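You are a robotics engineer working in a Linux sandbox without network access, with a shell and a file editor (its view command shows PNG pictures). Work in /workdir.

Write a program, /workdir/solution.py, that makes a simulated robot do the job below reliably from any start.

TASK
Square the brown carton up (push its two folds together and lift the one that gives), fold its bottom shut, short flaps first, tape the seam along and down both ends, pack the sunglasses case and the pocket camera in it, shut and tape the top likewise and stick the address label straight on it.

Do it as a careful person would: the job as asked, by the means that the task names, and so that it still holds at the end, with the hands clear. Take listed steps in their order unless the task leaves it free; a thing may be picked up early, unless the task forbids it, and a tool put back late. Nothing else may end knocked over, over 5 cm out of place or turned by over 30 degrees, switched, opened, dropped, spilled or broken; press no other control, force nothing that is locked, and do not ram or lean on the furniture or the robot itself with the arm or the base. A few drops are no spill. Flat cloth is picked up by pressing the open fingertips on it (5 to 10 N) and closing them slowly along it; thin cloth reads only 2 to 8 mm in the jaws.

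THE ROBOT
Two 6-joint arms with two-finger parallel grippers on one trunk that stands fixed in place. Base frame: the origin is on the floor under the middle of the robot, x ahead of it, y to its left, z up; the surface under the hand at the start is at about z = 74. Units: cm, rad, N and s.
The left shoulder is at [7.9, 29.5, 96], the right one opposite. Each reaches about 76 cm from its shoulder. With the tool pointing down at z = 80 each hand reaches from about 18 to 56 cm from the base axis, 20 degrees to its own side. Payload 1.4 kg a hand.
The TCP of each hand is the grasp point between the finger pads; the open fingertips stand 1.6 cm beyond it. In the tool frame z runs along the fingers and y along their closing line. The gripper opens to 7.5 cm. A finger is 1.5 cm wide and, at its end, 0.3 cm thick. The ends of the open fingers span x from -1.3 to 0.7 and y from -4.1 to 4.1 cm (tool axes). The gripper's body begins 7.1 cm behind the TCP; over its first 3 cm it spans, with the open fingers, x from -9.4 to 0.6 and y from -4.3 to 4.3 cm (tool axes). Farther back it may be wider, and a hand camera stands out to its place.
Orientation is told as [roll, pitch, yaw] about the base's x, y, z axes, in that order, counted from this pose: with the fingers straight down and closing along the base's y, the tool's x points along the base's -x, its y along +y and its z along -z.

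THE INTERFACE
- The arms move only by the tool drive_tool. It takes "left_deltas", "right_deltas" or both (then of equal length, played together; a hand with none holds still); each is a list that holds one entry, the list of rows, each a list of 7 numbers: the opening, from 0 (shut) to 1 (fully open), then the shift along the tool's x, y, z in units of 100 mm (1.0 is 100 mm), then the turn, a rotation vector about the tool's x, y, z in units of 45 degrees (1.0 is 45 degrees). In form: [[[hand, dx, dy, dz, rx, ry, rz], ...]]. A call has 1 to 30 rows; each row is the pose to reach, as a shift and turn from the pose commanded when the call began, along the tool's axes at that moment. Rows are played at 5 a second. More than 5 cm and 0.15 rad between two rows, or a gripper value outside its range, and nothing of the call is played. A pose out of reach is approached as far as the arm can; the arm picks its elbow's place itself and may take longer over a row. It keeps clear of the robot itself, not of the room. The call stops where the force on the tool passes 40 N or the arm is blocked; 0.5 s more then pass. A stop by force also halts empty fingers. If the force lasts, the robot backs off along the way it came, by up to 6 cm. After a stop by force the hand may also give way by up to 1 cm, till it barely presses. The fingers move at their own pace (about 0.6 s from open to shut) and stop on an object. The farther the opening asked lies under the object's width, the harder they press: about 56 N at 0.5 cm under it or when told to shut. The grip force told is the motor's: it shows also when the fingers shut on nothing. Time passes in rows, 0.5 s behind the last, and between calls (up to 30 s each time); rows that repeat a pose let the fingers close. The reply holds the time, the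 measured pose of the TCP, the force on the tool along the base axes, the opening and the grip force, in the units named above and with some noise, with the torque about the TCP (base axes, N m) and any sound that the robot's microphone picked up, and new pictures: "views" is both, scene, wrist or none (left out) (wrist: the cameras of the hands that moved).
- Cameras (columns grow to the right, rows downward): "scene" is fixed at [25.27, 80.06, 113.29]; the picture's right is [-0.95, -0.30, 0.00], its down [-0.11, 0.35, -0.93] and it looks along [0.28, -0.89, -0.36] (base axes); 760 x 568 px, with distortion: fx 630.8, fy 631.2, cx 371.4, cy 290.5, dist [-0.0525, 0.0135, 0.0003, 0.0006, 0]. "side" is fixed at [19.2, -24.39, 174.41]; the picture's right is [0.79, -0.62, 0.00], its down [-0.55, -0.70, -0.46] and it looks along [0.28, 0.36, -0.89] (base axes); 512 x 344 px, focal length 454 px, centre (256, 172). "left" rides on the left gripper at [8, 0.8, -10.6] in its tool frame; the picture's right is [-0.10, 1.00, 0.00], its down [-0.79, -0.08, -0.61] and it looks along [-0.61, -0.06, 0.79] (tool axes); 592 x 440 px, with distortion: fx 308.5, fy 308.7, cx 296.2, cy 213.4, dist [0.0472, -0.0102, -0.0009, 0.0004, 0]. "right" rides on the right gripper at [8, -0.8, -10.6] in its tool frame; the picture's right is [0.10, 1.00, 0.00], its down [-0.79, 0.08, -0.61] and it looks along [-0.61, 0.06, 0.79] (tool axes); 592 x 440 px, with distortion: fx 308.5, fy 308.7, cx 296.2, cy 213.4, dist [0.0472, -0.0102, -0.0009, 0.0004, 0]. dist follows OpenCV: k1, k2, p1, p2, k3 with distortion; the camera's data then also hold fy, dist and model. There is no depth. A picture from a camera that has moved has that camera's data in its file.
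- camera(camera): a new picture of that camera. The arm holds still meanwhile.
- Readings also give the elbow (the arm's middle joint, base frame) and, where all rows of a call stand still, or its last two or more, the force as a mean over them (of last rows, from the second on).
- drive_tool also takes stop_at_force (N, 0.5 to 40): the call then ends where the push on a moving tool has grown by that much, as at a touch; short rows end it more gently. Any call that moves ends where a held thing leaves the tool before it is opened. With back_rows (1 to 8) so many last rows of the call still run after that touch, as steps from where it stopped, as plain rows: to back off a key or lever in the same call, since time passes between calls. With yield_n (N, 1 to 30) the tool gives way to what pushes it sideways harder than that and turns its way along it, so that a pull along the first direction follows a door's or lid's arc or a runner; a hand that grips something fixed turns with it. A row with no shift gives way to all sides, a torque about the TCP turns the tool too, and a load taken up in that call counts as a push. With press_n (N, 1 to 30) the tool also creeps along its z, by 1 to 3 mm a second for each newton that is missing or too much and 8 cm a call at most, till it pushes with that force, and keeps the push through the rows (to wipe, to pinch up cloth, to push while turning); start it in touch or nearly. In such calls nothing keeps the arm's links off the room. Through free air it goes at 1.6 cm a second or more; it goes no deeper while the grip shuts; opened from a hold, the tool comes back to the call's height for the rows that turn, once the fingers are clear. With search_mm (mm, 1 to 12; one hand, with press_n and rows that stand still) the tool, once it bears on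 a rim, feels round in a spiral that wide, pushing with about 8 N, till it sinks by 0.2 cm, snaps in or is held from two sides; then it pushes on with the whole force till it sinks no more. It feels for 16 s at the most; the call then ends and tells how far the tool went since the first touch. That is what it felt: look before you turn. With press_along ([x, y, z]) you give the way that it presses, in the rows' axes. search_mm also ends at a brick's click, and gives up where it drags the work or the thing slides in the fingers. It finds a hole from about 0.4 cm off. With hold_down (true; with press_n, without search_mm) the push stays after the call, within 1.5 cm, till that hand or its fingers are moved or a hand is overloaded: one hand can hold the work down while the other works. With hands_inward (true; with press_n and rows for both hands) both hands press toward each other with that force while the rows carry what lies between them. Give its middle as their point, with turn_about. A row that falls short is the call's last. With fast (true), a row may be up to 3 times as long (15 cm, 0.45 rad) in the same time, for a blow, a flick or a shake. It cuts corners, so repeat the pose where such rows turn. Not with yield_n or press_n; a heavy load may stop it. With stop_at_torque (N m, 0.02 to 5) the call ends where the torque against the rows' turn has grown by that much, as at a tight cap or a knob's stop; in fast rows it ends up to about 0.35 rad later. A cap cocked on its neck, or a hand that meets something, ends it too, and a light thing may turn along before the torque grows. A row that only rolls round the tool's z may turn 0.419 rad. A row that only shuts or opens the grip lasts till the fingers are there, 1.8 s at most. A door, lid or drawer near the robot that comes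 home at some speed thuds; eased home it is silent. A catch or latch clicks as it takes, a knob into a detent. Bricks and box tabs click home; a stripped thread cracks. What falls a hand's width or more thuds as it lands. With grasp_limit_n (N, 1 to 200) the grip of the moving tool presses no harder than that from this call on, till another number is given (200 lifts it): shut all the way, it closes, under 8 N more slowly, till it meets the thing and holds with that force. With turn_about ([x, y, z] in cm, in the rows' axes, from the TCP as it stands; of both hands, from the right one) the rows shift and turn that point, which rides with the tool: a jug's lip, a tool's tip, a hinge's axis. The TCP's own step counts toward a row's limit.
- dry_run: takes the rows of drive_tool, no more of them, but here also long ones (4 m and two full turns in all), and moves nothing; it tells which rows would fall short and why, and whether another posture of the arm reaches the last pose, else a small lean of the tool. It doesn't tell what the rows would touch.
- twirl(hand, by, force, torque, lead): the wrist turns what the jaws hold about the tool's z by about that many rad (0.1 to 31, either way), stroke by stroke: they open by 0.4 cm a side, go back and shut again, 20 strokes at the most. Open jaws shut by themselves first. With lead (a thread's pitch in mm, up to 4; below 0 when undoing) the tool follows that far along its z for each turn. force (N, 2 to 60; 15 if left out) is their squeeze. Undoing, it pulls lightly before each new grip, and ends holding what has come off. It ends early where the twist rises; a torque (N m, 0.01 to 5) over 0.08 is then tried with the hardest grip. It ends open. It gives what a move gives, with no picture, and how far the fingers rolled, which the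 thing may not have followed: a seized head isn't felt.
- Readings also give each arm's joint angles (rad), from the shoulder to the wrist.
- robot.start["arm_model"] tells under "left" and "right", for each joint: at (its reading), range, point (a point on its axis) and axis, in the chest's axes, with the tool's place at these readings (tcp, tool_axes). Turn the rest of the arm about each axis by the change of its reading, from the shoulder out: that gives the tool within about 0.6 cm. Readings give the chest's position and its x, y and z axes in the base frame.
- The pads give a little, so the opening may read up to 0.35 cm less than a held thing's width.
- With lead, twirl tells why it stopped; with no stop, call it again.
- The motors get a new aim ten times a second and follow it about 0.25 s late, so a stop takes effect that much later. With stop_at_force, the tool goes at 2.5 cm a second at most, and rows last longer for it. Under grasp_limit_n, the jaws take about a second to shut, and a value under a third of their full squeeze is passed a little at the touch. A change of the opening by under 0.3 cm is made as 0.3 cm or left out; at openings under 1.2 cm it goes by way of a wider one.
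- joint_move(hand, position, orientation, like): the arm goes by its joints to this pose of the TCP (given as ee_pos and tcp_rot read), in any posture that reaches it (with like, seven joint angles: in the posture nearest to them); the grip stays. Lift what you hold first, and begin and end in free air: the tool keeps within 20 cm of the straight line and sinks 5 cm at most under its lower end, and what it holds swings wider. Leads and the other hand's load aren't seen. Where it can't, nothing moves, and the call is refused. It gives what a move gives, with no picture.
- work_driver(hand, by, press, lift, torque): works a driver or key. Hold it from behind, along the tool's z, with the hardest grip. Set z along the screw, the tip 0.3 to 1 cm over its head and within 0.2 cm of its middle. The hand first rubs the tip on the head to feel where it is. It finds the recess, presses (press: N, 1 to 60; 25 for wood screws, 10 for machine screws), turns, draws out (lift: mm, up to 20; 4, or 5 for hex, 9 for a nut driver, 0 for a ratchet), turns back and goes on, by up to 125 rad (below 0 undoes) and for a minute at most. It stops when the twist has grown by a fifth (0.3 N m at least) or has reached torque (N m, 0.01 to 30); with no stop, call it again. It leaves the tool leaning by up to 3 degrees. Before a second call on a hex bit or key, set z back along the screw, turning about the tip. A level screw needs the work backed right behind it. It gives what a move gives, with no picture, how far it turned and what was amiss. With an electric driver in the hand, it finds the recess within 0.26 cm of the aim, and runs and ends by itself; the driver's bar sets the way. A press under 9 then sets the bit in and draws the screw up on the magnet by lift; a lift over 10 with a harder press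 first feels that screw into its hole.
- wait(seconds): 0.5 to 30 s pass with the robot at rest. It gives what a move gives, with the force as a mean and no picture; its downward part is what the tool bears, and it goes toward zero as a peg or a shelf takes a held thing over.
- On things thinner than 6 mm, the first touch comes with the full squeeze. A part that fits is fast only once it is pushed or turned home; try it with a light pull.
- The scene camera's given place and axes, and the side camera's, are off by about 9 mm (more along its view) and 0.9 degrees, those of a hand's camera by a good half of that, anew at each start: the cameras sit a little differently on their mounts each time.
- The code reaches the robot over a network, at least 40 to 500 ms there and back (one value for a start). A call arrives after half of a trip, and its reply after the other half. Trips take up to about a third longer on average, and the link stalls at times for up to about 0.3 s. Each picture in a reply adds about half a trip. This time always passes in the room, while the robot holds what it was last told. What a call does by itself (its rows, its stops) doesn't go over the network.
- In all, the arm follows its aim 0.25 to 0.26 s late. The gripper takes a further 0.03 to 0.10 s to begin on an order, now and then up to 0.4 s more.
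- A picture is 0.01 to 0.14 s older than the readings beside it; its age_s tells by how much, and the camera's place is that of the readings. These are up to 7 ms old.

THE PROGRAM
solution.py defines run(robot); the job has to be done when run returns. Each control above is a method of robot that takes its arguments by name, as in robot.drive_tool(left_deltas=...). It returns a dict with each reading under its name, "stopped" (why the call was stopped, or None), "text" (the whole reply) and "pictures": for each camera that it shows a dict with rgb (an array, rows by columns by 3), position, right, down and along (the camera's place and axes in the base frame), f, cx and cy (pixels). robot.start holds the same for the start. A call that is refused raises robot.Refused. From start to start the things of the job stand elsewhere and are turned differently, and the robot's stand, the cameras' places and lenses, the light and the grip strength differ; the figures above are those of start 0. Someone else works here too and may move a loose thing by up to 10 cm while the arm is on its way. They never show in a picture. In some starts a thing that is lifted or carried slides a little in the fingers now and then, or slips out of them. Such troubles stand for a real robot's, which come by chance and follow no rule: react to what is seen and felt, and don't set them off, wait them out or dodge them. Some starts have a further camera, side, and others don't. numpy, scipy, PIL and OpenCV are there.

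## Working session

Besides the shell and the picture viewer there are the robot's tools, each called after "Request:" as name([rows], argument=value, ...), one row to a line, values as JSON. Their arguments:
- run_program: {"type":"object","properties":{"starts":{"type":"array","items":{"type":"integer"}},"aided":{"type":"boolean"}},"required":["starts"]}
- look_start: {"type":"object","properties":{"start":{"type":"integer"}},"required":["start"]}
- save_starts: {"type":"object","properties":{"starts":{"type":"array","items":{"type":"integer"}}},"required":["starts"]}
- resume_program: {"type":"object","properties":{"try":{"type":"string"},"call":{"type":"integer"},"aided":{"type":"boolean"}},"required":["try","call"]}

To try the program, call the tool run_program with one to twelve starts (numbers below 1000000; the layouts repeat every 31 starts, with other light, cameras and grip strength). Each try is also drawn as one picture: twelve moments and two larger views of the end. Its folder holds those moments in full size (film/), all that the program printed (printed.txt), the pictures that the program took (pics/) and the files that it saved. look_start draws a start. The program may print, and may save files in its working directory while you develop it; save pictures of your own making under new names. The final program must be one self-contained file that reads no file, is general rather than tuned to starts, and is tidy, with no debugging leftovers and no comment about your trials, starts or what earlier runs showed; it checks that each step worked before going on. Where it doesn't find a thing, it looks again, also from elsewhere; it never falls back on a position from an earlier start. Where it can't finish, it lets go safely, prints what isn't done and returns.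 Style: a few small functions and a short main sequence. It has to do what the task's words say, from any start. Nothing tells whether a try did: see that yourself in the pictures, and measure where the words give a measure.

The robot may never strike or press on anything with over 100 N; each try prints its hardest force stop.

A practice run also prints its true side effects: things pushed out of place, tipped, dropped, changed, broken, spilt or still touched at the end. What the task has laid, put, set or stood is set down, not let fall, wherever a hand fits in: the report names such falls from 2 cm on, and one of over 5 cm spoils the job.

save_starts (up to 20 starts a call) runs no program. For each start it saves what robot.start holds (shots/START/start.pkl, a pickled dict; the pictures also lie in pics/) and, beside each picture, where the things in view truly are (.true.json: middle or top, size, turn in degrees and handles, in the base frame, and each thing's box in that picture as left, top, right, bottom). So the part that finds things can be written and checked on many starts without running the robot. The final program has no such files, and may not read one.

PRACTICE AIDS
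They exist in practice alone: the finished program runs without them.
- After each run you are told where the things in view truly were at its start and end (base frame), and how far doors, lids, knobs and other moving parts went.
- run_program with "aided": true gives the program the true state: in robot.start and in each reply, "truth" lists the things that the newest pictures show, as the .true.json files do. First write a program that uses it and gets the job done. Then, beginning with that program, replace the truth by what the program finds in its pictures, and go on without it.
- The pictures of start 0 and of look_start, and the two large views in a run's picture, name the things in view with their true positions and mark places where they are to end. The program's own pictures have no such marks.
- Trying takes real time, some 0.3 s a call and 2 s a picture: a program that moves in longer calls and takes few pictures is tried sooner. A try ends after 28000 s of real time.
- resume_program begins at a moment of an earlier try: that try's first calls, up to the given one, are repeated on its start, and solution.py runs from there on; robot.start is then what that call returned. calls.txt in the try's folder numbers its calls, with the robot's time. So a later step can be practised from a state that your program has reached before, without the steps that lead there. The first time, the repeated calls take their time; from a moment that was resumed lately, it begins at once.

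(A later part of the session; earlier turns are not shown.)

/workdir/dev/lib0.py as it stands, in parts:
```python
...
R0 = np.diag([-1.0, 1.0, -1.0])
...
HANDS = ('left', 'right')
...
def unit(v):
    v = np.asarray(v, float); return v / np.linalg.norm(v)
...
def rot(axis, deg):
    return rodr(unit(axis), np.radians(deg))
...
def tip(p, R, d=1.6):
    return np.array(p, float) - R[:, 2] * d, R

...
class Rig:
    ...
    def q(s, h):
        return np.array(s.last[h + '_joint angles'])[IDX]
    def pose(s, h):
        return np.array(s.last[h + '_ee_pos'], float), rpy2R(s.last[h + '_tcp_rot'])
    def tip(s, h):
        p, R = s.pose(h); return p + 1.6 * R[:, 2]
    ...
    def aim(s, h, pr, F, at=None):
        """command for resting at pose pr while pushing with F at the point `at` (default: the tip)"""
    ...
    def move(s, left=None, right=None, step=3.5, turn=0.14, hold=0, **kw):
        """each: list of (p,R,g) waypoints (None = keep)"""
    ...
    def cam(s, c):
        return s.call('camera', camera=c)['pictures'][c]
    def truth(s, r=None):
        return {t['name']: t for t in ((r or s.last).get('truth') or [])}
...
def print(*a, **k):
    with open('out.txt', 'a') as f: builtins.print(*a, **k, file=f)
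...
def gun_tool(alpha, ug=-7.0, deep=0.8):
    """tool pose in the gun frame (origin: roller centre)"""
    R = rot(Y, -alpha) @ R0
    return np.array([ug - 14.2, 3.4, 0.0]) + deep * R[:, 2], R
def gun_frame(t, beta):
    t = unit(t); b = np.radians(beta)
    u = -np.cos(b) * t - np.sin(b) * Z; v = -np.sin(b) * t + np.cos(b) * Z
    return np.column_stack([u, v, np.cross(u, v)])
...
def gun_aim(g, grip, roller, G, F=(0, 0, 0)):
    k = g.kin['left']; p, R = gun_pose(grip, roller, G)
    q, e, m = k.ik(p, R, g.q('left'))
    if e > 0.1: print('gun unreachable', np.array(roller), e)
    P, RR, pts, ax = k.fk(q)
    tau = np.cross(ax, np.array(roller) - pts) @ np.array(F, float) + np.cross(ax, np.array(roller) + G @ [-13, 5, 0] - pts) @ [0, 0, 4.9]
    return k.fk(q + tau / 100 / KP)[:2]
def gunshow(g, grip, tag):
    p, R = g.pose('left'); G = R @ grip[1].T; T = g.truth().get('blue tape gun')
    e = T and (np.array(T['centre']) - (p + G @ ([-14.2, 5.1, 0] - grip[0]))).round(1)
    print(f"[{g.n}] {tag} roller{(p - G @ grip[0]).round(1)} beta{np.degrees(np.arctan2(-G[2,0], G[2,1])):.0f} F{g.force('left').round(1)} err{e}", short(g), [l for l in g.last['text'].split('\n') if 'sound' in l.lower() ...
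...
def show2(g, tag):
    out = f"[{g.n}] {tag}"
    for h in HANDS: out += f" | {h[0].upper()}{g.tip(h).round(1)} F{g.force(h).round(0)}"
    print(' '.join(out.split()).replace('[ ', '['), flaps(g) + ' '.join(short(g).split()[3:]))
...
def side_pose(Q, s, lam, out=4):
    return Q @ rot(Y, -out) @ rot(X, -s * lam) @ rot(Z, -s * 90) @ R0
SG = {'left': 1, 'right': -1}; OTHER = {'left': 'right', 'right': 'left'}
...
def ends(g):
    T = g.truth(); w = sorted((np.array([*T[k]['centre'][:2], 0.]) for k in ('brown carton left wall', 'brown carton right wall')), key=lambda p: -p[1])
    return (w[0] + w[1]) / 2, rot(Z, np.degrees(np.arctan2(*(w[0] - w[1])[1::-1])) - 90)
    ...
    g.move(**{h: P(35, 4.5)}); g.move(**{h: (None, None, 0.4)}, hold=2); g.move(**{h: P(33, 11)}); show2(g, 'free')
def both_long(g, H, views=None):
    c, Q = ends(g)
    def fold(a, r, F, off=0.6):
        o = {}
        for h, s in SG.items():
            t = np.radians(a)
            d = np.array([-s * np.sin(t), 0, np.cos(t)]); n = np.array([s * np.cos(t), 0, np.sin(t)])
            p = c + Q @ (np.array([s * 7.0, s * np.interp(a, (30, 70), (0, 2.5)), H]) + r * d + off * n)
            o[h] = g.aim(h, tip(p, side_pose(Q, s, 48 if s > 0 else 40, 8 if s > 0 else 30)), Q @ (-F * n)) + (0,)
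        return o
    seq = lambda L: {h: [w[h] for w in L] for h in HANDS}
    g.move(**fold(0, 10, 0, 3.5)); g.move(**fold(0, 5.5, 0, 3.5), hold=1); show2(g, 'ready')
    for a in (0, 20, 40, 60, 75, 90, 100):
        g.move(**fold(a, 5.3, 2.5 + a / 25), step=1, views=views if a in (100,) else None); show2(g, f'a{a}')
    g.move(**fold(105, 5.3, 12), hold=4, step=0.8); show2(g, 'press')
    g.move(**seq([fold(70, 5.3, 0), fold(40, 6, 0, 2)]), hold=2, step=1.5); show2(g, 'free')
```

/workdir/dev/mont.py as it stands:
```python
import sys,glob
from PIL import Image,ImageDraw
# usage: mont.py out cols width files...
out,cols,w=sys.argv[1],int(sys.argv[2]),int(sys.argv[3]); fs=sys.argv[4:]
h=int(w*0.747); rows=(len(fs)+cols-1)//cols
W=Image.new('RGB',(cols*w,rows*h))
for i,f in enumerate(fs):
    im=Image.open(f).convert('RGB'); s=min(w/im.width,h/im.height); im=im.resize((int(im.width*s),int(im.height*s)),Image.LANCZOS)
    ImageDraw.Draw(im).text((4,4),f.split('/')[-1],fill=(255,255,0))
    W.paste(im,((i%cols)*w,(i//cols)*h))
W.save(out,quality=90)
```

```bash
cd /workdir
python3 - <<'E'
s=open('/workdir/dev/lib0.py').read()
i=s.index('def both_long')
s=s[:i]+'''def both_long(g, H, views=None):
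    c, Q = ends(g); bias = {h: np.zeros(3) for h in HANDS}; want = {}
    def fold(a, r, F, off=0.6):
        o = {}
        for h, s in SG.items():
            t = np.radians(a)
            d = np.array([-s * np.sin(t), 0, np.cos(t)]); n = np.array([s * np.cos(t), 0, np.sin(t)])
            want[h] = p = c + Q @ (np.array([s * 7.0, s * np.interp(a, (40, 75), (0, 2.5)), H]) + r * d + off * n)
            P, R = g.aim(h, tip(p, side_pose(Q, s, 48 if s > 0 else 40, 8 if s > 0 else 30)), Q @ (-F * n))
            o[h] = (P + bias[h], R, 0)
        return o
    seq = lambda L: {h: [w[h] for w in L] for h in HANDS}
    g.move(**fold(0, 10, 0, 3.5)); g.move(**fold(0, 5.7, 0, 3.5), hold=1); show2(g, 'ready')
    for a in (5, 20, 35, 50, 65, 80, 90):
        g.move(**fold(a, 5.7, min(8, 3 + a / 8)), step=1, views=views if a in (90,) else None); show2(g, f'a{a}')
        for h in HANDS: bias[h] += 0.7 * (want[h] - g.tip(h)) * [1, 1, 0.5]
    print(bias)
    g.move(**fold(92, 5.7, 12), hold=4, step=0.8); show2(g, 'press')
    bias = {h: np.zeros(3) for h in HANDS}
    g.move(**seq([fold(70, 5.7, 2), fold(50, 6, 0, 1), fold(40, 8, 0, 3)]), hold=2, step=1.5); show2(g, 'free')
def drag(g, H, goal, yaw=0):
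    c, Q = ends(g)
    P = lambda c, Q, dz=0: tip(c + Q @ [7, 2, H + 4.5 + dz], side_pose(Q, 1, 35, 3))
    g.move(left=P(c, Q, 5.5) + (0.7,), right=tip(c + Q @ [-5, -18, H + 9], side_pose(Q, -1, 40, 20))); g.move(left=P(c, Q), hold=1, step=2); g.move(left=(None, None, 0), hold=3, grasp_limit_n=20)
    c, Q = np.array([*goal, 0.]), rot(Z, yaw)
    g.move(left=P(c, Q, 0.2), step=2, hold=1); g.move(left=(None, None, 0.5), hold=2); g.move(left=P(c, Q, 5)); show2(g, 'dragged')
'''
open('/workdir/dev/lib0.py','w').write(s)
E
cat > dev/e7.py <<'E'
def run(robot):
    g = Rig(robot)
    drag(g, 91.2, (40, 2))
    both_long(g, 91.2)
    T = g.truth(); print(T.keys())
    gc = np.array([45.5, 31.2, 78.1]); G = rot(Z, 4)
    def grip(G, u, flip, alpha, up=0, deep=0.8):
        R = G @ rot(Y, -alpha) @ R0 @ rot(Z, 180 * flip)
        return gc + G @ [u, -1.7, 0] + deep * R[:, 2] + up * Z, R
    g.move(left=[(np.array([40, 22, 104.]), rot(Y, -35) @ R0), grip(G, -7, 0, 20, 10) + (0.7,)], right=tip([32, -20, 100], side_pose(np.eye(3), -1, 40, 30)))
    g.move(left=grip(G, -7, 0, 20), step=2, hold=1); g.move(left=(None, None, 0), hold=4, grasp_limit_n=200); show2(g, 'gun')
    g.move(left=[g.aim('left', grip(rot(Z, y), -7, 0, 20, 0.5), 4 * Z, gc) for y in (4, -15, -35, -55, -70)], step=2)
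    G = rot(Z, -70)
    g.move(left=grip(G, -7, 0, 20), hold=1); g.move(left=(None, None, 0.7), hold=2); g.move(left=grip(G, -7, 0, 20, 10), views='scene')
    t = g.truth()['blue tape gun']; print(t)
    gc = np.array(t['centre']); G = rot(Z, t['yaw'])
    p, R = grip(G, -7, 1, 25, 10)
    g.move(left=[(p, rot(Y, -15) @ rot(Z, y) @ R0) for y in (-30, 30, 80)] + [(p, R)])
    g.move(left=grip(G, -7, 1, 25), step=2, hold=1); g.move(left=(None, None, 0), hold=4, views='both'); show2(g, 'gun'); print(g.q('left'), g.last['left_gripper_width'])
    g.cam('side')
E
dev/mk e7.py 031 65 && sed -i "s/^class Mock:/if not any(t['name']=='blue tape gun' for t in start['truth']): start['truth'].append({'name':'blue tape gun','centre':[45.5,31.2,78.1],'yaw':-70})\nclass Mock:/" dev/dry && dev/dry 031 65
```

```text
dry done 93
```

Request:
resume_program(try="031_start15", call=65, aided=true)

```text
start 15: the program ran to its end; ended at 188 s after 28 calls; force stops 0; side effects: parcel gun is still touched; club tee is still touched; picture: runs/032_start15/film.png
truly, at the start (base frame, cm): brown carton middle [42.8, 9.9, 74.2], turned -93.0 degrees; sunglasses case middle [49.8, -32.9, 77.1], turned -105.0 degrees; brown carton inside top [38.3, 10.2, 81.3], turned -93.0 degrees; pocket camera middle [41.8, -30.8, 76.9], turned -105.0 degrees; address label middle [61.2, -35.8, 82.7], turned -105.0 degrees; brown carton left bottom flap middle [34.7, 13.3, 74.8], turned to 0.0 degrees (shut 90.0, open 0.0); brown carton front bottom flap middle [34.1, 10.4, 74.2], turned to 0.0 degrees (shut 90.0, open 0.0); brown carton left wall middle [42.9, 12.9, 74.8], turned to 2.0 degrees (shut 90.0, open 0.0); brown carton back bottom flap middle [33.5, -3.6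, 75.1], turned to 0.0 degrees (shut 90.0, open 0.0); brown carton back wall middle [42.1, -4.0, 75.1], turned to 178.0 degrees (shut 90.0, open 0.0); brown carton right bottom flap middle [33.7, -6.6, 74.4], turned to -0.0 degrees (shut 90.0, open 0.0); brown carton left top flap middle [51.2, 12.5, 74.8], turned to 0.0 degrees (shut 90.0, open 0.0); brown carton right wall middle [41.9, -7.1, 74.4], turned to 2.0 degrees (shut 90.0, open 0.0); brown carton front top flap middle [51.4, 9.5, 74.2], turned to 0.0 degrees (shut 90.0, open 0.0); brown carton back top flap middle [50.7, -4.5, 75.1], turned to 0.0 degrees (shut 90.0, open 0.0); blue tape gun middle [45.5, 31.2, 78.1], turned 4.0 degrees
truly, at the end (base frame, cm): brown carton middle [32.4, 0.5, 86.1], turned -85.0 degrees; sunglasses case middle [49.8, -32.9, 77.1], turned -105.0 degrees; brown carton inside top [39.6, 1.2, 90.6], turned -85.0 degrees; pocket camera middle [41.8, -30.8, 76.9], turned -105.0 degrees; address label middle [61.2, -35.8, 82.7], turned -105.0 degrees; tape gun board middle [46.1, 31.2, 74.6], turned -86.0 degrees; blue tape gun middle [45.7, 31.6, 78.1], turned -68.0 degrees; teal t-shirt middle [45.0, 53.0, 77.5], its own corners (two of the hem, then the upper outer ends) [[44.5, 45.0, 74.2], [42.7, 52.6, 74.1], [54.8, 54.7, 74.1], [37.7, 47.0, 74.3]], the middle of its top edge [50.3, 62.3, 74.2], 17% lying open; brown carton right bottom flap middle [40.3, -5.6, 90.9], turned to 88.1 degrees (shut 90.0, open 0.0); brown carton right wall middle [40.5, -9.2, 86.1], turned to 88.3 degrees (shut 90.0, open 0.0); brown carton front bottom flap middle [35.2, 0.8, 93.5], turned to 51.1 degrees (shut 90.0, open 0.0); brown carton left top flap middle [38.7, 11.0, 77.9], turned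 to 1.2 degrees (shut 90.0, open 0.0); brown carton back bottom flap middle [44.0, 1.2, 93.5], turned to 51.1 degrees (shut 90.0, open 0.0); brown carton right top flap middle [40.5, -9.2, 77.9], turned to 0.0 degrees (shut 90.0, open 0.0); brown carton left wall middle [38.7, 11.1, 86.1], turned to 88.3 degrees (shut 90.0, open 0.0); brown carton back wall middle [46.8, 1.4, 86.1], turned to 91.7 degrees (shut 90.0, open 0.0)
truly, parts that move: brown carton left bottom flap turns from 90 (shut) to 0 (open) degrees: 0 at the start, 0 to 146 on the way, 88.1 at the end; brown carton front bottom flap turns from 90 (shut) to 0 (open) degrees: 0 at the start, -1.8 to 90.4 on the way, 51.1 at the end; brown carton left wall turns from 90 (shut) to 0 (open) degrees: 2 at the start, 2 to 92.6 on the way, 88.3 at the end; brown carton back bottom flap turns from 90 (shut) to 0 (open) degrees: 0 at the start, -1.6 to 90.3 on the way, 51.1 at the end; brown carton back wall turns from 90 (shut) to 0 (open) degrees: 178 at the start, 87.4 to 178 on the way, 91.7 at the end; brown carton right bottom flap turns from 90 (shut) to 0 (open) degrees: -0 at the start, -0 to 145.9 on the way, 88.1 at the end; brown carton left top flap turns from 90 (shut) to 0 (open) degrees: 0 at the start, 0 to 1.2 on the way, 1.2 at the end; brown carton right wall turns from 90 (shut) to 0 (open) degrees: 2 at the start, 2 to 92.6 on the way, 88.3 at the end
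```

```bash
cd /workdir && dev/o | cut -c1-260
```

```text
/workdir/runs/032_start15
[71] dragged | L[46.8 3.9 100.8] F[-5. 1. -2.] | R[34.5 -22.5 100.1] F[1. -0. 1.] c[39.5  1.  86.1] yaw-89.0 tilt90 bbf=1 btf=1 fbf=-1 lbf=84 ltf=1 lw=87 rbf=87
[73] ready | L[50. 1.2 96.6] F[1. -0. 1.] | R[29. 0.8 97.2] F[1. -0. 1.] c[39.5  1.  86.1] yaw-89.0 tilt90 bbf=1 btf=1 fbf=-1 lbf=84 ltf=1 lw=87 rbf=87
[74] a5 | L[46.2 1.4 96.6] F[6. 0. 1.] | R[32.5 0.5 97.1] F[-4. -1. 1.] c[39.2  1.2 86.1] yaw-87.0 tilt90 bbf=11 btf=1 fbf=8 lbf=84 ltf=1 lw=88 rbf=86
[75] a20 | L[45.1 1.5 96.3] F[9. 0. 2.] | R[33.8 0.5 96.9] F[-7. -2. 3.] c[39.5  1.3 86.1] yaw-87.0 tilt90 bbf=22 btf=2 fbf=18 ftf=-1 lbf=85 ltf=1 lw=88 rbf=86
[76] a35 | L[44.2 1.6 95.9] F[4. 4. 5.] | R[35.4 0.6 95.9] F[-6. -2. 4.] c[39.3  1.3 86.1] yaw-87.0 tilt90 bbf=28 fbf=43 lbf=87 ltf=1 lw=89 rbf=85
[77] a50 | L[42.5 1.6 94.7] F[6. -1. 5.] | R[36. 0.6 94.8] F[-4. 0. 6.] c[39.1  1.3 86.1] yaw-87.0 tilt90 bbf=52 btf=-1 fbf=58 ftf=2 lbf=88 ltf=1 lw=89 rbf=88
[78] a65 | L[40.3 2.7 93.2] F[2. 0. 6.] | R[36.6 0.3 94. ] F[-1. 1. 5.] c[39.3  1.3 86.1] yaw-87.0 tilt90 bbf=77 btf=2 fbf=68 lbf=89 ltf=1 lw=91 rbf=89
[79] a80 | L[40. 3.6 91.9] F[2. -2. 3.] | R[37.6 -0.9 92.8] F[-2. 3. 7.] c[39.9  0.5 86.1] yaw-85.0 tilt90 bbf=89 btf=3 fbf=85 ftf=-1 lbf=90 ltf=1 lw=93 rbf=90
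[80] a90 | L[40.3 3.7 91.6] F[-0. -0. 5.] | R[38.9 -2.1 92.3] F[-4. -0. 8.] c[40.1  0.5 86.1] yaw-85.0 tilt90 bbf=90 btf=5 fbf=90 ftf=-3 lbf=90 ltf=1 lw=93 rbf=90
{'left': array([ 1.75, -0.87,  1.32]), 'right': array([ 0.72, -0.28,  0.05])}
[81] press | L[41.3 3.7 91.5] F[-0. 0. 9.] | R[38.7 -2. 92.1] F[-2. -3. 16.] c[40.3  0.5 86.1] yaw-85.0 tilt90 bbf=90 btf=6 fbf=90 ftf=-4 lbf=90 ltf=1 lw=93 rbf=90
[82] free | L[43.6 1.2 99.4] F[-3. 1. -1.] | R[35.5 0.8 98.9] F[0. 0. -1.] c[39.6  1.  86.1] yaw-85.0 tilt90 bbf=51 btf=1 fbf=51 ftf=1 lbf=88 ltf=1 lw=88 rbf=88
dict_keys(['brown carton', 'sunglasses case', 'brown carton inside', 'pocket camera', 'address label', 'brown carton front bottom flap', 'brown carton back bottom flap', 'brown carton right bottom flap', 'brown carton left bottom flap', 'brown carton back wall
[85] gun | L[39.7 29. 76.1] F[0. -1. 3.] | R[32. -19.8 99.8] F[0. 0. 0.] c[39.6  1.  86.1] yaw-85.0 tilt90 bbf=51 fbf=51 lbf=88 ltf=1 lw=88 rbf=88
{'name': 'blue tape gun', 'centre': [45.4, 31.5, 78.1], 'size': [30.7, 12.5, 5.8], 'yaw': -69.0, 'tilt': 0, 'foot_top_z': [75.2, 81.0], 'handles': [[40.4, 39.5, 78.1]]}
[92] gun | L[41.6 36.4 76.1] F[-0. -0. 1.] | R[32. -19.8 99.8] F[0. 0. 0.] c[39.6  1.  86.1] yaw-85.0 tilt90 bbf=51 fbf=51 lbf=88 ltf=1 lw=88 rbf=88
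[-0.5   0.69  1.92  0.59  1.14  1.42] 2.19
```

```bash
cd /workdir
cat > dev/e8.py <<'E'
def run(robot):
    g = Rig(robot)
    p, R = gun_tool(25); grip = (p, R @ rot(Z, 180))
    c, Q = ends(g); t = Q[:, 1]; H = 91.6
    P, R = g.pose('left'); G0 = R @ grip[1].T; r0 = P - G0 @ grip[0]
    g.move(left=gun_aim(g, grip, r0 + 12 * Z, G0), step=2.5)
    g.move(left=[gun_aim(g, grip, [46, 14, 99], gun_frame(t, 0) @ rot(X, 45)), gun_aim(g, grip, c + 2 * t + (H + 9) * Z, gun_frame(t, 20)), gun_aim(g, grip, c - 6 * t + (H + 7) * Z, gun_frame(t, 40))], hold=1)
    gunshow(g, grip, 'above')
    G = gun_frame(t, 40)
    for dz, F in ((4, 6), (2, 10), (1.15, 14), (1.15, 22)):
        g.move(left=gun_aim(g, grip, c - 6 * t + (H + dz) * Z, G, -F * Z), step=1, hold=1); gunshow(g, grip, f'F{F}')
    for y in (-3, 0, 3, 6):
        g.move(left=gun_aim(g, grip, c + y * t + (H + 1.15) * Z, G, -22 * Z + 3 * t), step=1, hold=1); gunshow(g, grip, f'y{y}')
    g.cam('scene'); g.cam('side'); print(g.truth().keys()); print(g.last['text'])
E
dev/mk e8.py 032 92 && dev/dry 032 92
```

```text
call 94 left UNREACHABLE 57.2 [ 36.1  22.8 111.3] [-0.63  1.78  3.05 -1.54  0.54  1.8 ]
dry done 105
```

```bash
cd /workdir && sed -i "s/gun_frame(t, 0) @ rot(X, 45)/gun_frame(t, 0) @ rot(X, -45)/; s/\[46, 14, 99\]/[49, 12, 101]/" dev/e8.py && dev/mk e8.py 032 92 && dev/dry 032 92
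```

```text
dry done 104
```

Request:
resume_program(try="032_start15", call=92, aided=true)

```text
start 15: the program ran to its end; ended at 228 s after 12 calls; force stops 0; side effects: parcel gun is still touched; picture: runs/033_start15/film.png
truly, at the start (base frame, cm): brown carton middle [42.8, 9.9, 74.2], turned -93.0 degrees; sunglasses case middle [49.8, -32.9, 77.1], turned -105.0 degrees; brown carton inside top [38.3, 10.2, 81.3], turned -93.0 degrees; pocket camera middle [41.8, -30.8, 76.9], turned -105.0 degrees; address label middle [61.2, -35.8, 82.7], turned -105.0 degrees; brown carton left bottom flap middle [34.7, 13.3, 74.8], turned to 0.0 degrees (shut 90.0, open 0.0); brown carton front bottom flap middle [34.1, 10.4, 74.2], turned to 0.0 degrees (shut 90.0, open 0.0); brown carton left wall middle [42.9, 12.9, 74.8], turned to 2.0 degrees (shut 90.0, open 0.0); brown carton back bottom flap middle [33.5, -3.6, 75.1], turned to 0.0 degrees (shut 90.0, open 0.0); brown carton back wall middle [42.1, -4.0, 75.1], turned to 178.0 degrees (shut 90.0, open 0.0); brown carton right bottom flap middle [33.7, -6.6, 74.4], turned to -0.0 degrees (shut 90.0, open 0.0); brown carton left top flap middle [51.2, 12.5, 74.8], turned to 0.0 degrees (shut 90.0, open 0.0); brown carton right wall middle [41.9, -7.1, 74.4], turned to 2.0 degrees (shut 90.0, open 0.0); brown carton front top flap middle [51.4, 9.5, 74.2], turned to 0.0 degrees (shut 90.0, open 0.0); brown carton back top flap middle [50.7, -4.5, 75.1], turned to 0.0 degrees (shut 90.0, open 0.0); blue tape gun middle [45.5, 31.2, 78.1], turned 4.0 degrees
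truly, at the end (base frame, cm): brown carton middle [33.0, 0.1, 86.1], turned -84.0 degrees; sunglasses case middle [49.8, -32.9, 77.1], turned -105.0 degrees; brown carton inside top [40.1, 0.8, 90.6], turned -84.0 degrees; pocket camera middle [41.8, -30.8, 76.9], turned -105.0 degrees; address label middle [61.2, -35.8, 82.7], turned -105.0 degrees; blue tape gun middle [38.1, 16.9, 105.4], turned -84.0 degrees; brown carton right bottom flap middle [40.9, -6.0, 90.8], turned to 90.7 degrees (shut 90.0, open 0.0); brown carton right wall middle [41.2, -9.5, 86.1], turned to 88.1 degrees (shut 90.0, open 0.0); brown carton front bottom flap middle [36.5, 0.5, 91.2], turned to 90.4 degrees (shut 90.0, open 0.0); brown carton left bottom flap middle [39.3, 7.2, 90.8], turned to 90.1 degrees (shut 90.0, open 0.0); brown carton left wall middle [39.1, 10.7, 86.1], turned to 88.1 degrees (shut 90.0, open 0.0); brown carton back bottom flap middle [45.0, 0.9, 93.9], turned to 41.1 degrees (shut 90.0, open 0.0); brown carton right top flap middle [41.2, -9.5, 77.9], turned to 0.0 degrees (shut 90.0, open 0.0); brown carton back wall middle [47.3, 1.1, 86.1], turned to 91.9 degrees (shut 90.0, open 0.0); brown carton front top flap middle [33.1, 0.1, 77.5], turned to 1.5 degrees (shut 90.0, open 0.0); brown carton left top flap middle [39.1, 10.7, 77.9], turned to 1.2 degrees (shut 90.0, open 0.0)
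truly, parts that move: brown carton left bottom flap turns from 90 (shut) to 0 (open) degrees: 0 at the start, 0 to 90.1 on the way, 90.1 at the end; brown carton front bottom flap turns from 90 (shut) to 0 (open) degrees: 0 at the start, -1.5 to 90.5 on the way, 90.4 at the end; brown carton left wall turns from 90 (shut) to 0 (open) degrees: 2 at the start, 2 to 92.6 on the way, 88.1 at the end; brown carton back bottom flap turns from 90 (shut) to 0 (open) degrees: 0 at the start, -1.5 to 90.3 on the way, 41.1 at the end; brown carton back wall turns from 90 (shut) to 0 (open) degrees: 178 at the start, 87.4 to 178 on the way, 91.9 at the end; brown carton right bottom flap turns from 90 (shut) to 0 (open) degrees: -0 at the start, -0 to 91.6 on the way, 90.7 at the end; brown carton left top flap turns from 90 (shut) to 0 (open) degrees: 0 at the start, 0 to 1.2 on the way, 1.2 at the end; brown carton right wall turns from 90 (shut) to 0 (open) degrees: 2 at the start, 2 to 92.6 on the way, 88.1 at the end
```

```bash
cd /workdir && dev/o | cut -c1-700; ls runs/033*/pics; python3 dev/mont.py tmp/a.jpg 2 700 runs/033*/pics/*scene.png runs/033*/pics/*side.png
```

```text
/workdir/runs/033_start15
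[94] above roller[40.2 -5.5 99.6] beta38 F[-0.9  0.6 -5.3] err[-0.2 -0.3  0.1] C[32.4, 0.5, 86.1] yaw-85.0 tilt90 bbf=51 btf=1 fbf=51 ftf=1 lbf=88 lw=88 rbf=88 
[95] F6 roller[38.7 -4.3 94.2] beta42 F[-1.8  1.3  0.7] err[-0.1 -0.4  0.3] C[32.6, 0.6, 86.1] yaw-85.0 tilt90 bbf=65 fbf=72 lbf=89 ltf=1 lw=88 rbf=89 
[96] F10 roller[38.3 -4.2 91.7] beta43 F[-1.6  0.3  6.8] err[-0.2 -0.5  0.6] C[32.9, 0.6, 86.1] yaw-85.0 tilt90 bbf=84 fbf=90 ftf=-2 lbf=90 ltf=1 lw=88 rbf=90 
[97] F14 roller[38.3 -4.1 90.6] beta43 F[-2.   2.  11.3] err[-0.2 -0.5  1.4] C[33.0, 0.6, 86.1] yaw-85.0 tilt90 bbf=84 fbf=90 ftf=-2 lbf=90 ltf=1 lw=88 rbf=90 
STOPPED stopped in row 11 (left hand): the arm was blocked; the commanded pose is now the measured one []
[98] F22 roller[38.8 -5.7 92.2] beta40 F[0.1 0.3 1.2] err[-0.2 -0.4  0.4] C[32.9, 0.1, 86.1] yaw-84.0 tilt90 bbf=80 fbf=86 ftf=1 lbf=90 ltf=1 lw=88 rbf=89 
STOPPED stopped in row 25 (left hand): the arm was blocked; the commanded pose is now the measured one []
[99] y-3 roller[39.3  0.  91.8] beta42 F[1.5 0.1 0.8] err[-0.3 -0.4  0.4] C[32.9, 0.1, 86.1] yaw-84.0 tilt90 bbf=51 fbf=90 lbf=90 ltf=1 lw=88 rbf=90 
STOPPED stopped in row 23 (left hand): the arm was blocked; the commanded pose is now the measured one []
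[100] y0 roller[39.5  3.7 91.8] beta43 F[0.5 1.1 2.3] err[-0.5 -0.4  0.4] C[33.0, 0.1, 86.1] yaw-84.0 tilt90 bbf=50 fbf=90 lbf=90 ltf=1 lw=88 rbf=90 
STOPPED stopped in row 21 (left hand): the arm was blocked; the commanded pose is now the measured one []
[101] y3 roller[40.   7.3 91.9] beta43 F[-0.7  0.4  1.4] err[-0.5 -0.5  0.4] C[33.0, 0.1, 86.1] yaw-84.0 tilt90 bbf=42 fbf=90 ftf=1 lbf=90 ltf=1 lw=88 rbf=90 
[102] y6 roller[39.  11.9 89.2] beta47 F[-0.7 -0.2 18.9] err[-0.3 -1.   2.3] C[33.0, 0.1, 86.1] yaw-84.0 tilt90 bbf=41 fbf=90 ftf=2 lbf=90 ltf=1 lw=88 rbf=91 
dict_keys(['brown carton', 'sunglasses case', 'brown carton inside', 'pocket camera', 'address label', 'blue tape gun', 'brown carton right bottom flap', 'brown carton right wall', 'brown carton front bottom flap', 'brown carton left bottom flap', 'brown carton left wall', 'brown carton back bottom flap', 'brown carton right top flap', 'brown carton back wall', 'brown carton front top flap', 'brown carton left top flap'])
clock: 227.6
left_ee_pos: [38.16, 23.72, 106.77]
left_tcp_rot: [-1.101, -0.7, 1.134]
left_contact_force: [-0.7, -0.2, 18.9]
left_torque: [-2.78, -0.06, -0.04]
left_gripper_width: 2.35
left_grip_force: 56.0
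left_joint angles: [0.073, -0.651, 0.0, 2.424, 0.15, 1.527, 0.798]
left_elbow: [-8.0, 31.0, 117.0]
right_ee_pos: [31.33, -20.79, 100.88]
right_tcp_rot: [-0.642, -0.59, 1.969]
right_contact_force: [0.5, -0.3, 0.8]
right_torque: [-0.01, -0.01, 0.0]
right_gripper_width: 0.0
right_grip_force: 0.1
right_joint angles: [0.108, -0.541, 0.0, 2.276, 0.813, 0.93, -1.457]
right_elbow: [-5.5, -31.22, 118.6]
left joints allow a turn about the tool's z of: [2.793, -1.571]
chest position: [-0.03, 0.01, 96.0]
chest axes: [[1.0, 0.0, 0.0002], [0.0, 1.0, 0.0], [-0.0002, 0.0, 1.0]]
stops so far: 4
124_left.json
124_left.png
124_scene.json
124_scene.png
138_scene.json
138_scene.png
139_side.json
139_side.png
```

View /workdir/tmp/a.jpg

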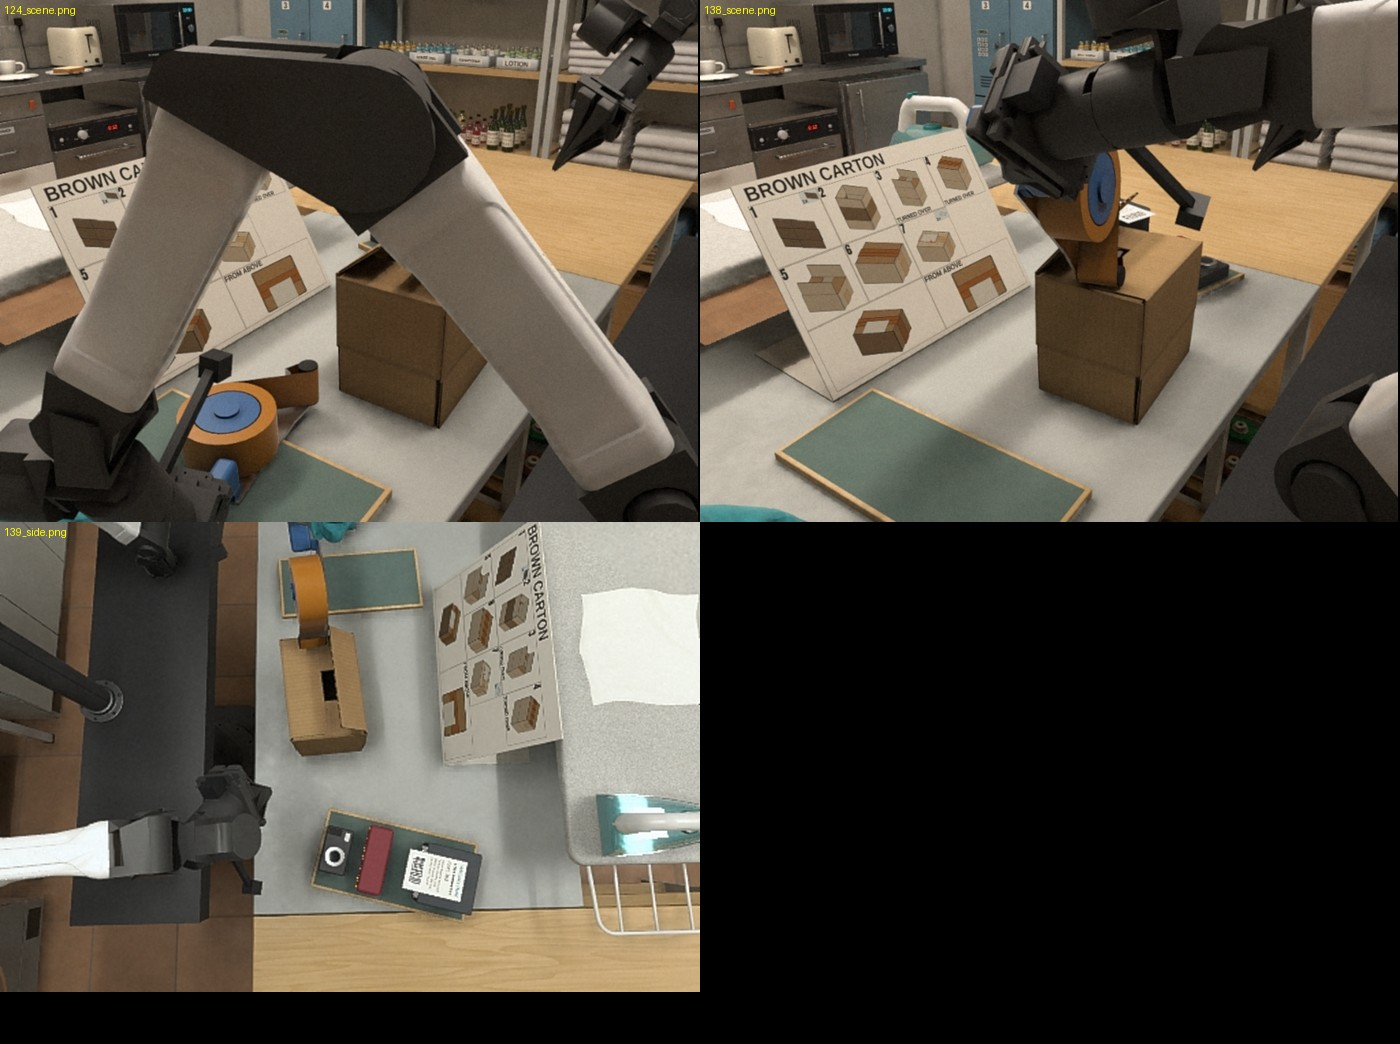

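```bash
cd /workdir
cat >> dev/lib0.py <<'E'
class Gun:
    def __init__(s, g, grip): s.g = g; s.grip = grip; s.bias = np.zeros(3)
    def roller(s):
        p, R = s.g.pose('left'); return p - R @ s.grip[1].T @ s.grip[0]
    def go(s, p, G, F=(0, 0, 0), tag='', gain=0.8, step=1.2, **kw):
        F = np.array(F, float)
        s.g.move(left=gun_aim(s.g, s.grip, p + s.bias, G, F), step=step, hold=1, **kw)
        e = p - s.roller()
        if F.any(): n = unit(F); e -= n * (e @ n)
        s.bias += gain * e
        if tag: gunshow(s.g, s.grip, tag)
def press_flaps(g, c, Q, y, H, F=18, lam=45, views=None):
    R = side_pose(Q, -1, lam, 5)
    P = lambda dz: tip(c + Q @ [0, y, H + dz], R)
    g.move(right=P(7) + (0.75,), hold=1); b = P(7)[0] - g.pose('right')[0]
    for dz, f in ((2.5, 8), (0.7, 13), (0.2, F)):
        p, Rr = g.aim('right', P(dz), -f * Z); g.move(right=(p + b, Rr), step=1.2, hold=1); b += 0.7 * (P(dz)[0] - g.pose('right')[0]) * [1, 1, 0]; show2(g, 'flaps')
E
cat > dev/e8.py <<'E'
def run(robot):
    g = Rig(robot)
    p, R = gun_tool(25); grip = (p, R @ rot(Z, 180)); gun = Gun(g, grip)
    c, Q = ends(g); t = Q[:, 1]; H = 91.55
    G = gun_frame(t, 42)
    gun.go(c + 4 * t + (H + 7) * Z, G, step=3)
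    press_flaps(g, c, Q, -7, H)
    c, Q = ends(g); t = Q[:, 1]
    gun.go(c - 1 * t + (H + 3) * Z, G, tag='above')
    for F in (4, 9):
        gun.go(c - 1 * t + (H + 1.15) * Z, G, -F * Z, f'F{F}')
    for y in (1, 3, 6, 9):
        gun.go(c + y * t + (H + 1.15) * Z, G, -9 * Z + t, f'y{y}')
    g.cam('scene'); g.cam('side')
    G = gun_frame(t, 25)
    gun.go(c + 9 * t + (H + 1.15) * Z, G, -7 * Z, 'b25')
    gun.go(c + 11.0 * t + (H + 0.5) * Z, G, -5 * Z - 3 * t, 'edge')
    for dz in (-1, -3, -5):
        gun.go(c + 11.5 * t + (H + dz) * Z, G, -5 * t, f'dz{dz}')
    g.cam('scene'); print(g.truth().keys())
E
dev/mk e8.py 033 94 && dev/dry 033 94
```

```text
dry done 114
```

Request:
resume_program(try="033_start15", call=94, aided=true)

```text
start 15: the program ran to its end; ended at 225 s after 20 calls; force stops 0; side effects: parcel gun is still touched; parcel back bottom is still touched; parcel front bottom is still touched; picture: runs/034_start15/film.png
truly, at the start (base frame, cm): brown carton middle [42.8, 9.9, 74.2], turned -93.0 degrees; sunglasses case middle [49.8, -32.9, 77.1], turned -105.0 degrees; brown carton inside top [38.3, 10.2, 81.3], turned -93.0 degrees; pocket camera middle [41.8, -30.8, 76.9], turned -105.0 degrees; address label middle [61.2, -35.8, 82.7], turned -105.0 degrees; brown carton left bottom flap middle [34.7, 13.3, 74.8], turned to 0.0 degrees (shut 90.0, open 0.0); brown carton front bottom flap middle [34.1, 10.4, 74.2], turned to 0.0 degrees (shut 90.0, open 0.0); brown carton left wall middle [42.9, 12.9, 74.8], turned to 2.0 degrees (shut 90.0, open 0.0); brown carton back bottom flap middle [33.5, -3.6, 75.1], turned to 0.0 degrees (shut 90.0, open 0.0); brown carton back wall middle [42.1, -4.0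, 75.1], turned to 178.0 degrees (shut 90.0, open 0.0); brown carton right bottom flap middle [33.7, -6.6, 74.4], turned to -0.0 degrees (shut 90.0, open 0.0); brown carton left top flap middle [51.2, 12.5, 74.8], turned to 0.0 degrees (shut 90.0, open 0.0); brown carton right wall middle [41.9, -7.1, 74.4], turned to 2.0 degrees (shut 90.0, open 0.0); brown carton front top flap middle [51.4, 9.5, 74.2], turned to 0.0 degrees (shut 90.0, open 0.0); brown carton back top flap middle [50.7, -4.5, 75.1], turned to 0.0 degrees (shut 90.0, open 0.0); blue tape gun middle [45.5, 31.2, 78.1], turned 4.0 degrees
truly, at the end (base frame, cm): brown carton middle [33.5, 0.7, 86.1], turned -85.0 degrees; sunglasses case middle [49.8, -32.9, 77.1], turned -105.0 degrees; brown carton inside top [40.7, 1.3, 90.5], turned -85.0 degrees; pocket camera middle [41.8, -30.8, 76.9], turned -105.0 degrees; address label middle [61.2, -35.8, 82.7], turned -105.0 degrees; brown carton right bottom flap middle [41.3, -5.5, 90.7], turned to 90.1 degrees (shut 90.0, open 0.0); brown carton right wall middle [41.5, -9.1, 86.1], turned to 88.3 degrees (shut 90.0, open 0.0); blue tape gun middle [39.8, 21.2, 99.3], turned -91.0 degrees; brown carton front bottom flap middle [37.1, 1.0, 91.1], turned to 90.3 degrees (shut 90.0, open 0.0); brown carton back bottom flap middle [44.3, 1.2, 91.1], turned to 90.4 degrees (shut 90.0, open 0.0); brown carton back wall middle [47.9, 1.5, 86.1], turned to 91.7 degrees (shut 90.0, open 0.0); brown carton left bottom flap middle [40.1, 7.6, 90.7], turned to 90.2 degrees (shut 90.0, open 0.0); brown carton front top flap middle [33.0, 0.6, 77.5], turned to -8.3 degrees (shut 90.0, open 0.0); brown carton left wall middle [39.9, 11.2, 86.1], turned to 88.3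 degrees (shut 90.0, open 0.0); tape gun board middle [46.1, 31.2, 74.6], turned -86.0 degrees; teal t-shirt middle [45.0, 53.0, 77.5], its own corners (two of the hem, then the upper outer ends) [[44.5, 45.0, 74.2], [42.7, 52.6, 74.1], [54.8, 54.7, 74.1], [37.7, 47.0, 74.3]], the middle of its top edge [50.3, 62.3, 74.2], 17% lying open
truly, parts that move: brown carton left bottom flap turns from 90 (shut) to 0 (open) degrees: 0 at the start, 0 to 90.2 on the way, 90.2 at the end; brown carton front bottom flap turns from 90 (shut) to 0 (open) degrees: 0 at the start, 0 to 90.3 on the way, 90.3 at the end; brown carton left wall turns from 90 (shut) to 0 (open) degrees: 2 at the start, 2 to 88.3 on the way, 88.3 at the end; brown carton back bottom flap turns from 90 (shut) to 0 (open) degrees: 0 at the start, 0 to 90.4 on the way, 90.4 at the end; brown carton back wall turns from 90 (shut) to 0 (open) degrees: 178 at the start, 91.7 to 178 on the way, 91.7 at the end; brown carton right bottom flap turns from 90 (shut) to 0 (open) degrees: -0 at the start, -0 to 90.1 on the way, 90.1 at the end; brown carton left top flap turns from 90 (shut) to 0 (open) degrees: 0 at the start, 0 to 1.2 on the way, 1.2 at the end; brown carton right wall turns from 90 (shut) to 0 (open) degrees: 2 at the start, 2 to 88.3 on the way, 88.3 at the end
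```

```bash
cd /workdir && dev/o | cut -c1-400; python3 dev/mont.py tmp/a.jpg 2 700 $(ls runs/034*/pics/*{scene,side}.png | sort | tail -3)
```

```text
/workdir/runs/034_start15
[97] flaps | L[40.4 17.8 115.4] F[1. 0. -4.] | R[39.3 -6.7 93. ] F[0. -0. 6.] c[39.6  1.  86.1] yaw-85.0 tilt90 bbf=79 btf=1 fbf=69 ftf=1 lbf=89 lw=88 rbf=89
[98] flaps | L[40.4 17.8 115.4] F[1. -1. -3.] | R[39.4 -6.7 91.7] F[-2. -3. 16.] c[39.6  1.  86.1] yaw-85.0 tilt90 bbf=90 btf=1 fbf=86 lbf=90 lw=88 rbf=90
[99] flaps | L[40.4 17.8 115.4] F[0. 0. -4.] | R[39.7 -6.7 91.6] F[-2. -4. 21.] c[40.   1.  86.1] yaw-85.0 tilt90 bbf=90 btf=4 fbf=87 ftf=-3 lbf=90 lw=88 rbf=90
[100] above roller[39.8 -0.  94.9] beta41 F[ 0.3  0.5 -3.3] err[-0.1 -0.3  0.1] C[32.8, 0.6, 86.1] yaw-85.0 tilt90 bbf=90 btf=4 fbf=87 ftf=-3 lbf=90 lw=88 rbf=90 
[101] F4 roller[39.9  0.4 92. ] beta42 F[ 0.3 -0.5  0.3] err[-0.1 -0.4  0.3] C[33.3, 0.6, 86.1] yaw-85.0 tilt90 bbf=90 btf=8 fbf=90 ftf=-6 lbf=90 lw=88 rbf=90 ['heard: rip']
[102] F9 roller[39.9  0.3 91.5] beta43 F[-0.5  1.6  4.8] err[ 0.1 -0.2  0.7] C[33.5, 0.6, 86.1] yaw-85.0 tilt90 bbf=90 btf=10 fbf=90 ftf=-8 lbf=90 lw=88 rbf=90 
[103] y1 roller[40.1  1.6 91.5] beta42 F[ 0.2 -1.5  4.5] err[-0.1 -0.4  0.7] C[33.5, 0.6, 86.1] yaw-85.0 tilt90 bbf=90 btf=10 fbf=90 ftf=-8 lbf=90 lw=88 rbf=90 
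[104] y3 roller[39.8  4.2 91.5] beta42 F[-0.3 -1.6  3.2] err[-0.1 -0.5  0.6] C[33.5, 0.6, 86.1] yaw-85.0 tilt90 bbf=90 btf=10 fbf=90 ftf=-8 lbf=90 lw=88 rbf=90 ['heard: rip']
[105] y6 roller[39.6  7.  91.5] beta42 F[ 0.8 -1.3  3.7] err[-0.1 -0.4  0.6] C[33.5, 0.6, 86.1] yaw-85.0 tilt90 bbf=90 btf=10 fbf=90 ftf=-8 lbf=90 lw=88 rbf=90 ['heard: rip']
[106] y9 roller[39.4 10.  91.5] beta42 F[ 1.1 -1.1  3.1] err[-0.1 -0.4  0.6] C[33.5, 0.7, 86.1] yaw-85.0 tilt90 bbf=90 btf=10 fbf=90 ftf=-8 lbf=90 lw=88 rbf=90 ['heard: rip']
[109] b25 roller[39.4 10.2 91.5] beta26 F[0.5 1.4 2. ] err[-0.1 -0.2  0.7] C[33.5, 0.7, 86.1] yaw-85.0 tilt90 bbf=90 fbf=90 ftf=-8 lbf=90 ltf=1 lw=88 rbf=90 ['heard: rip']
[110] edge roller[37.7 10.4 91.6] beta24 F[ 0.3 -0.8 -0.5] err[-0.  -0.2  0.6] C[33.5, 0.7, 86.1] yaw-85.0 tilt90 bbf=90 fbf=90 ftf=-8 lbf=90 ltf=1 lw=88 rbf=90 
[111] dz-1 roller[37.4  9.8 91.7] beta20 F[ 0.7  0.  -2.7] err[-0.  -0.1  0.5] C[33.5, 0.7, 86.1] yaw-85.0 tilt90 bbf=90 fbf=90 ftf=-8 lbf=90 ltf=1 lw=88 rbf=90 
[112] dz-3 roller[38.9  9.1 91.5] beta16 F[-0.3  1.1  1.6] err[-0.1 -0.1  0.5] C[33.5, 0.7, 86.1] yaw-85.0 tilt90 bbf=90 fbf=90 ftf=-8 lbf=90 ltf=1 lw=88 rbf=90 ['heard: rip']
[113] dz-5 roller[39.7  8.2 90.8] beta11 F[-0.4  1.   8.4] err[-0.1 -0.1  0.9] C[33.5, 0.7, 86.1] yaw-85.0 tilt90 bbf=90 fbf=90 ftf=-8 lbf=90 ltf=1 lw=88 rbf=90 ['heard: rip']
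dict_keys(['brown carton', 'sunglasses case', 'brown carton inside', 'pocket camera', 'address label', 'brown carton right bottom flap', 'brown carton right wall', 'blue tape gun', 'brown carton front bottom flap', 'brown carton back bottom flap', 'brown carton back wall', 'brown carton right top flap', 'brown carton left bottom flap', 'brown carton front top flap', 'brown carton left wall', 'brow
```

View /workdir/tmp/a.jpg

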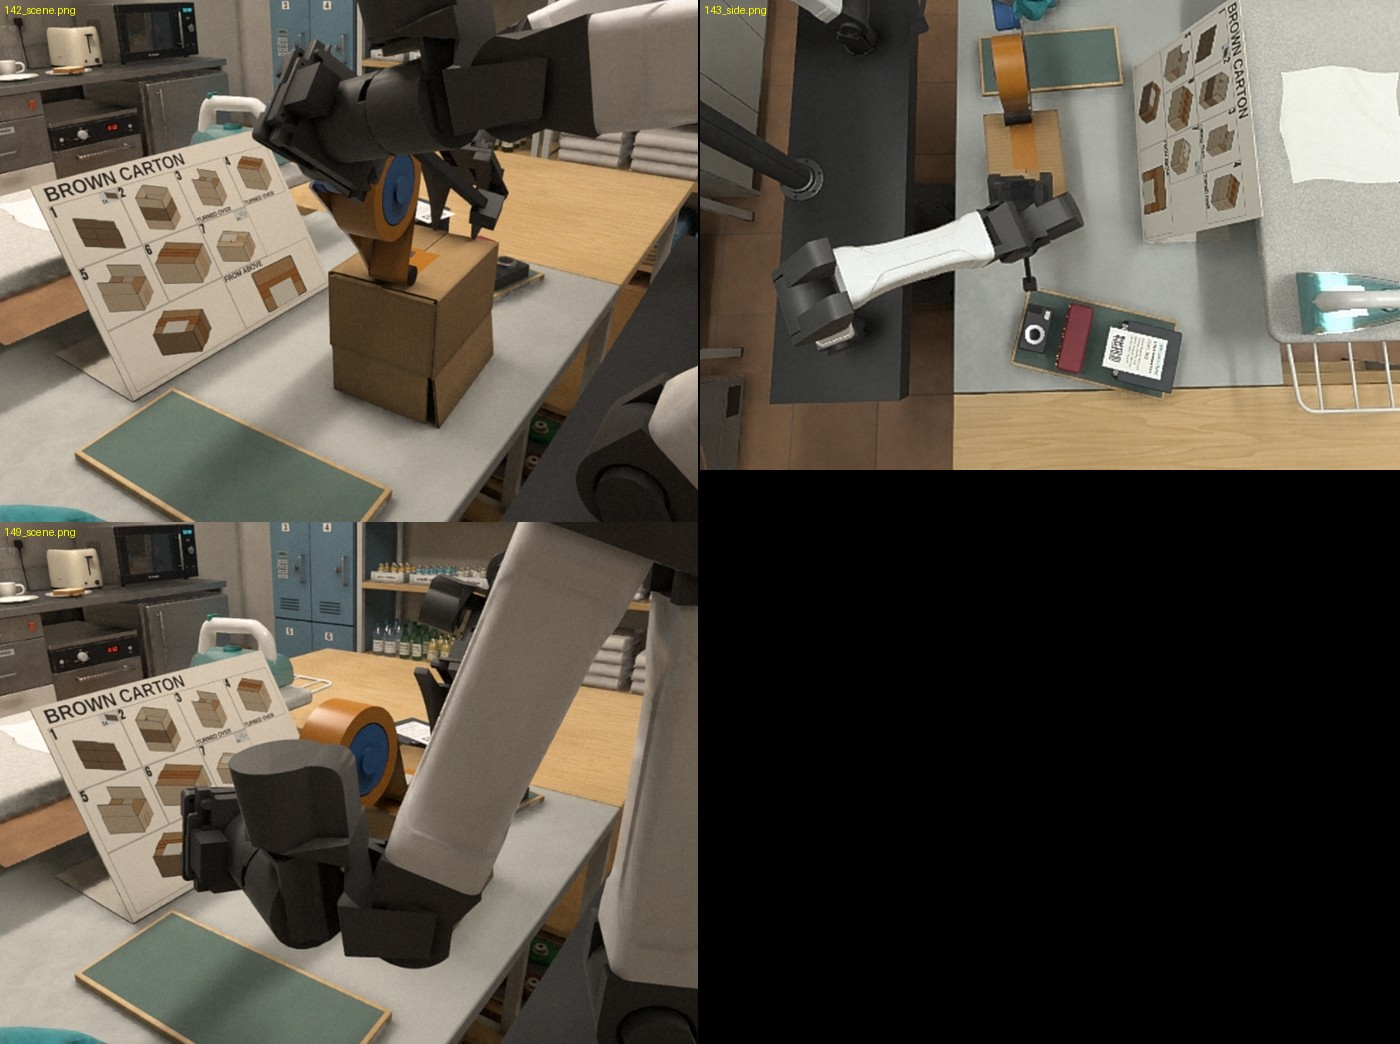

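```bash
cd /workdir
cat > dev/e8.py <<'E'
def run(robot):
    g = Rig(robot)
    p, R = gun_tool(25); grip = (p, R @ rot(Z, 180)); gun = Gun(g, grip)
    c, Q = ends(g); t = Q[:, 1]; H = 91.55 - 0.5
    G = gun_frame(t, 30)
    gun.go(c + 9 * t + (H + 1.15) * Z, G, -4 * Z, 'b30')
    gun.go(c + 11 * t + (H + 1.15) * Z, G, -1 * Z, 'edge')
    gun.go(c + 12.3 * t + (H + 0.0) * Z, G, tag='over')
    gun.go(c + 12.0 * t + (H - 1.0) * Z, G, tag='over')
    for dz in (-1, -2.5, -4, -5.5):
        gun.go(c + 11.3 * t + (H + dz) * Z, G, -4 * t, f'dz{dz}')
    gun.go(c + 13 * t + (H - 5.5) * Z, G, tag='off')
    gun.go(c + 17 * t + (H - 3) * Z, G, tag='off', step=2); g.cam('side')
    gun.go(c + 19 * t + (H + 8) * Z, gun_frame(t, 45), tag='off', step=2)
    g.move(right=tip(c + Q @ [0, -9, 99], g.pose('right')[1])); show2(g, 'released')
    g.cam('scene'); g.cam('side'); g.cam('right'); print(g.last.keys())
E
dev/mk e8.py 034 108 && dev/dry 034 108
```

```text
Traceback (most recent call last):
  File "/workdir/dev/dry", line 43, in <module>
    m=Mock(); M['run'](m); print('dry done',m.n)
  File "/workdir/dev/dry", line 25, in __init__
    s.q={h:np.array(start[h+'_joint angles'])[IDX] for h in HANDS}
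                    ~~~~~^^^^^^^^^^^^^^^^^^^
KeyError: 'left_joint angles'
```

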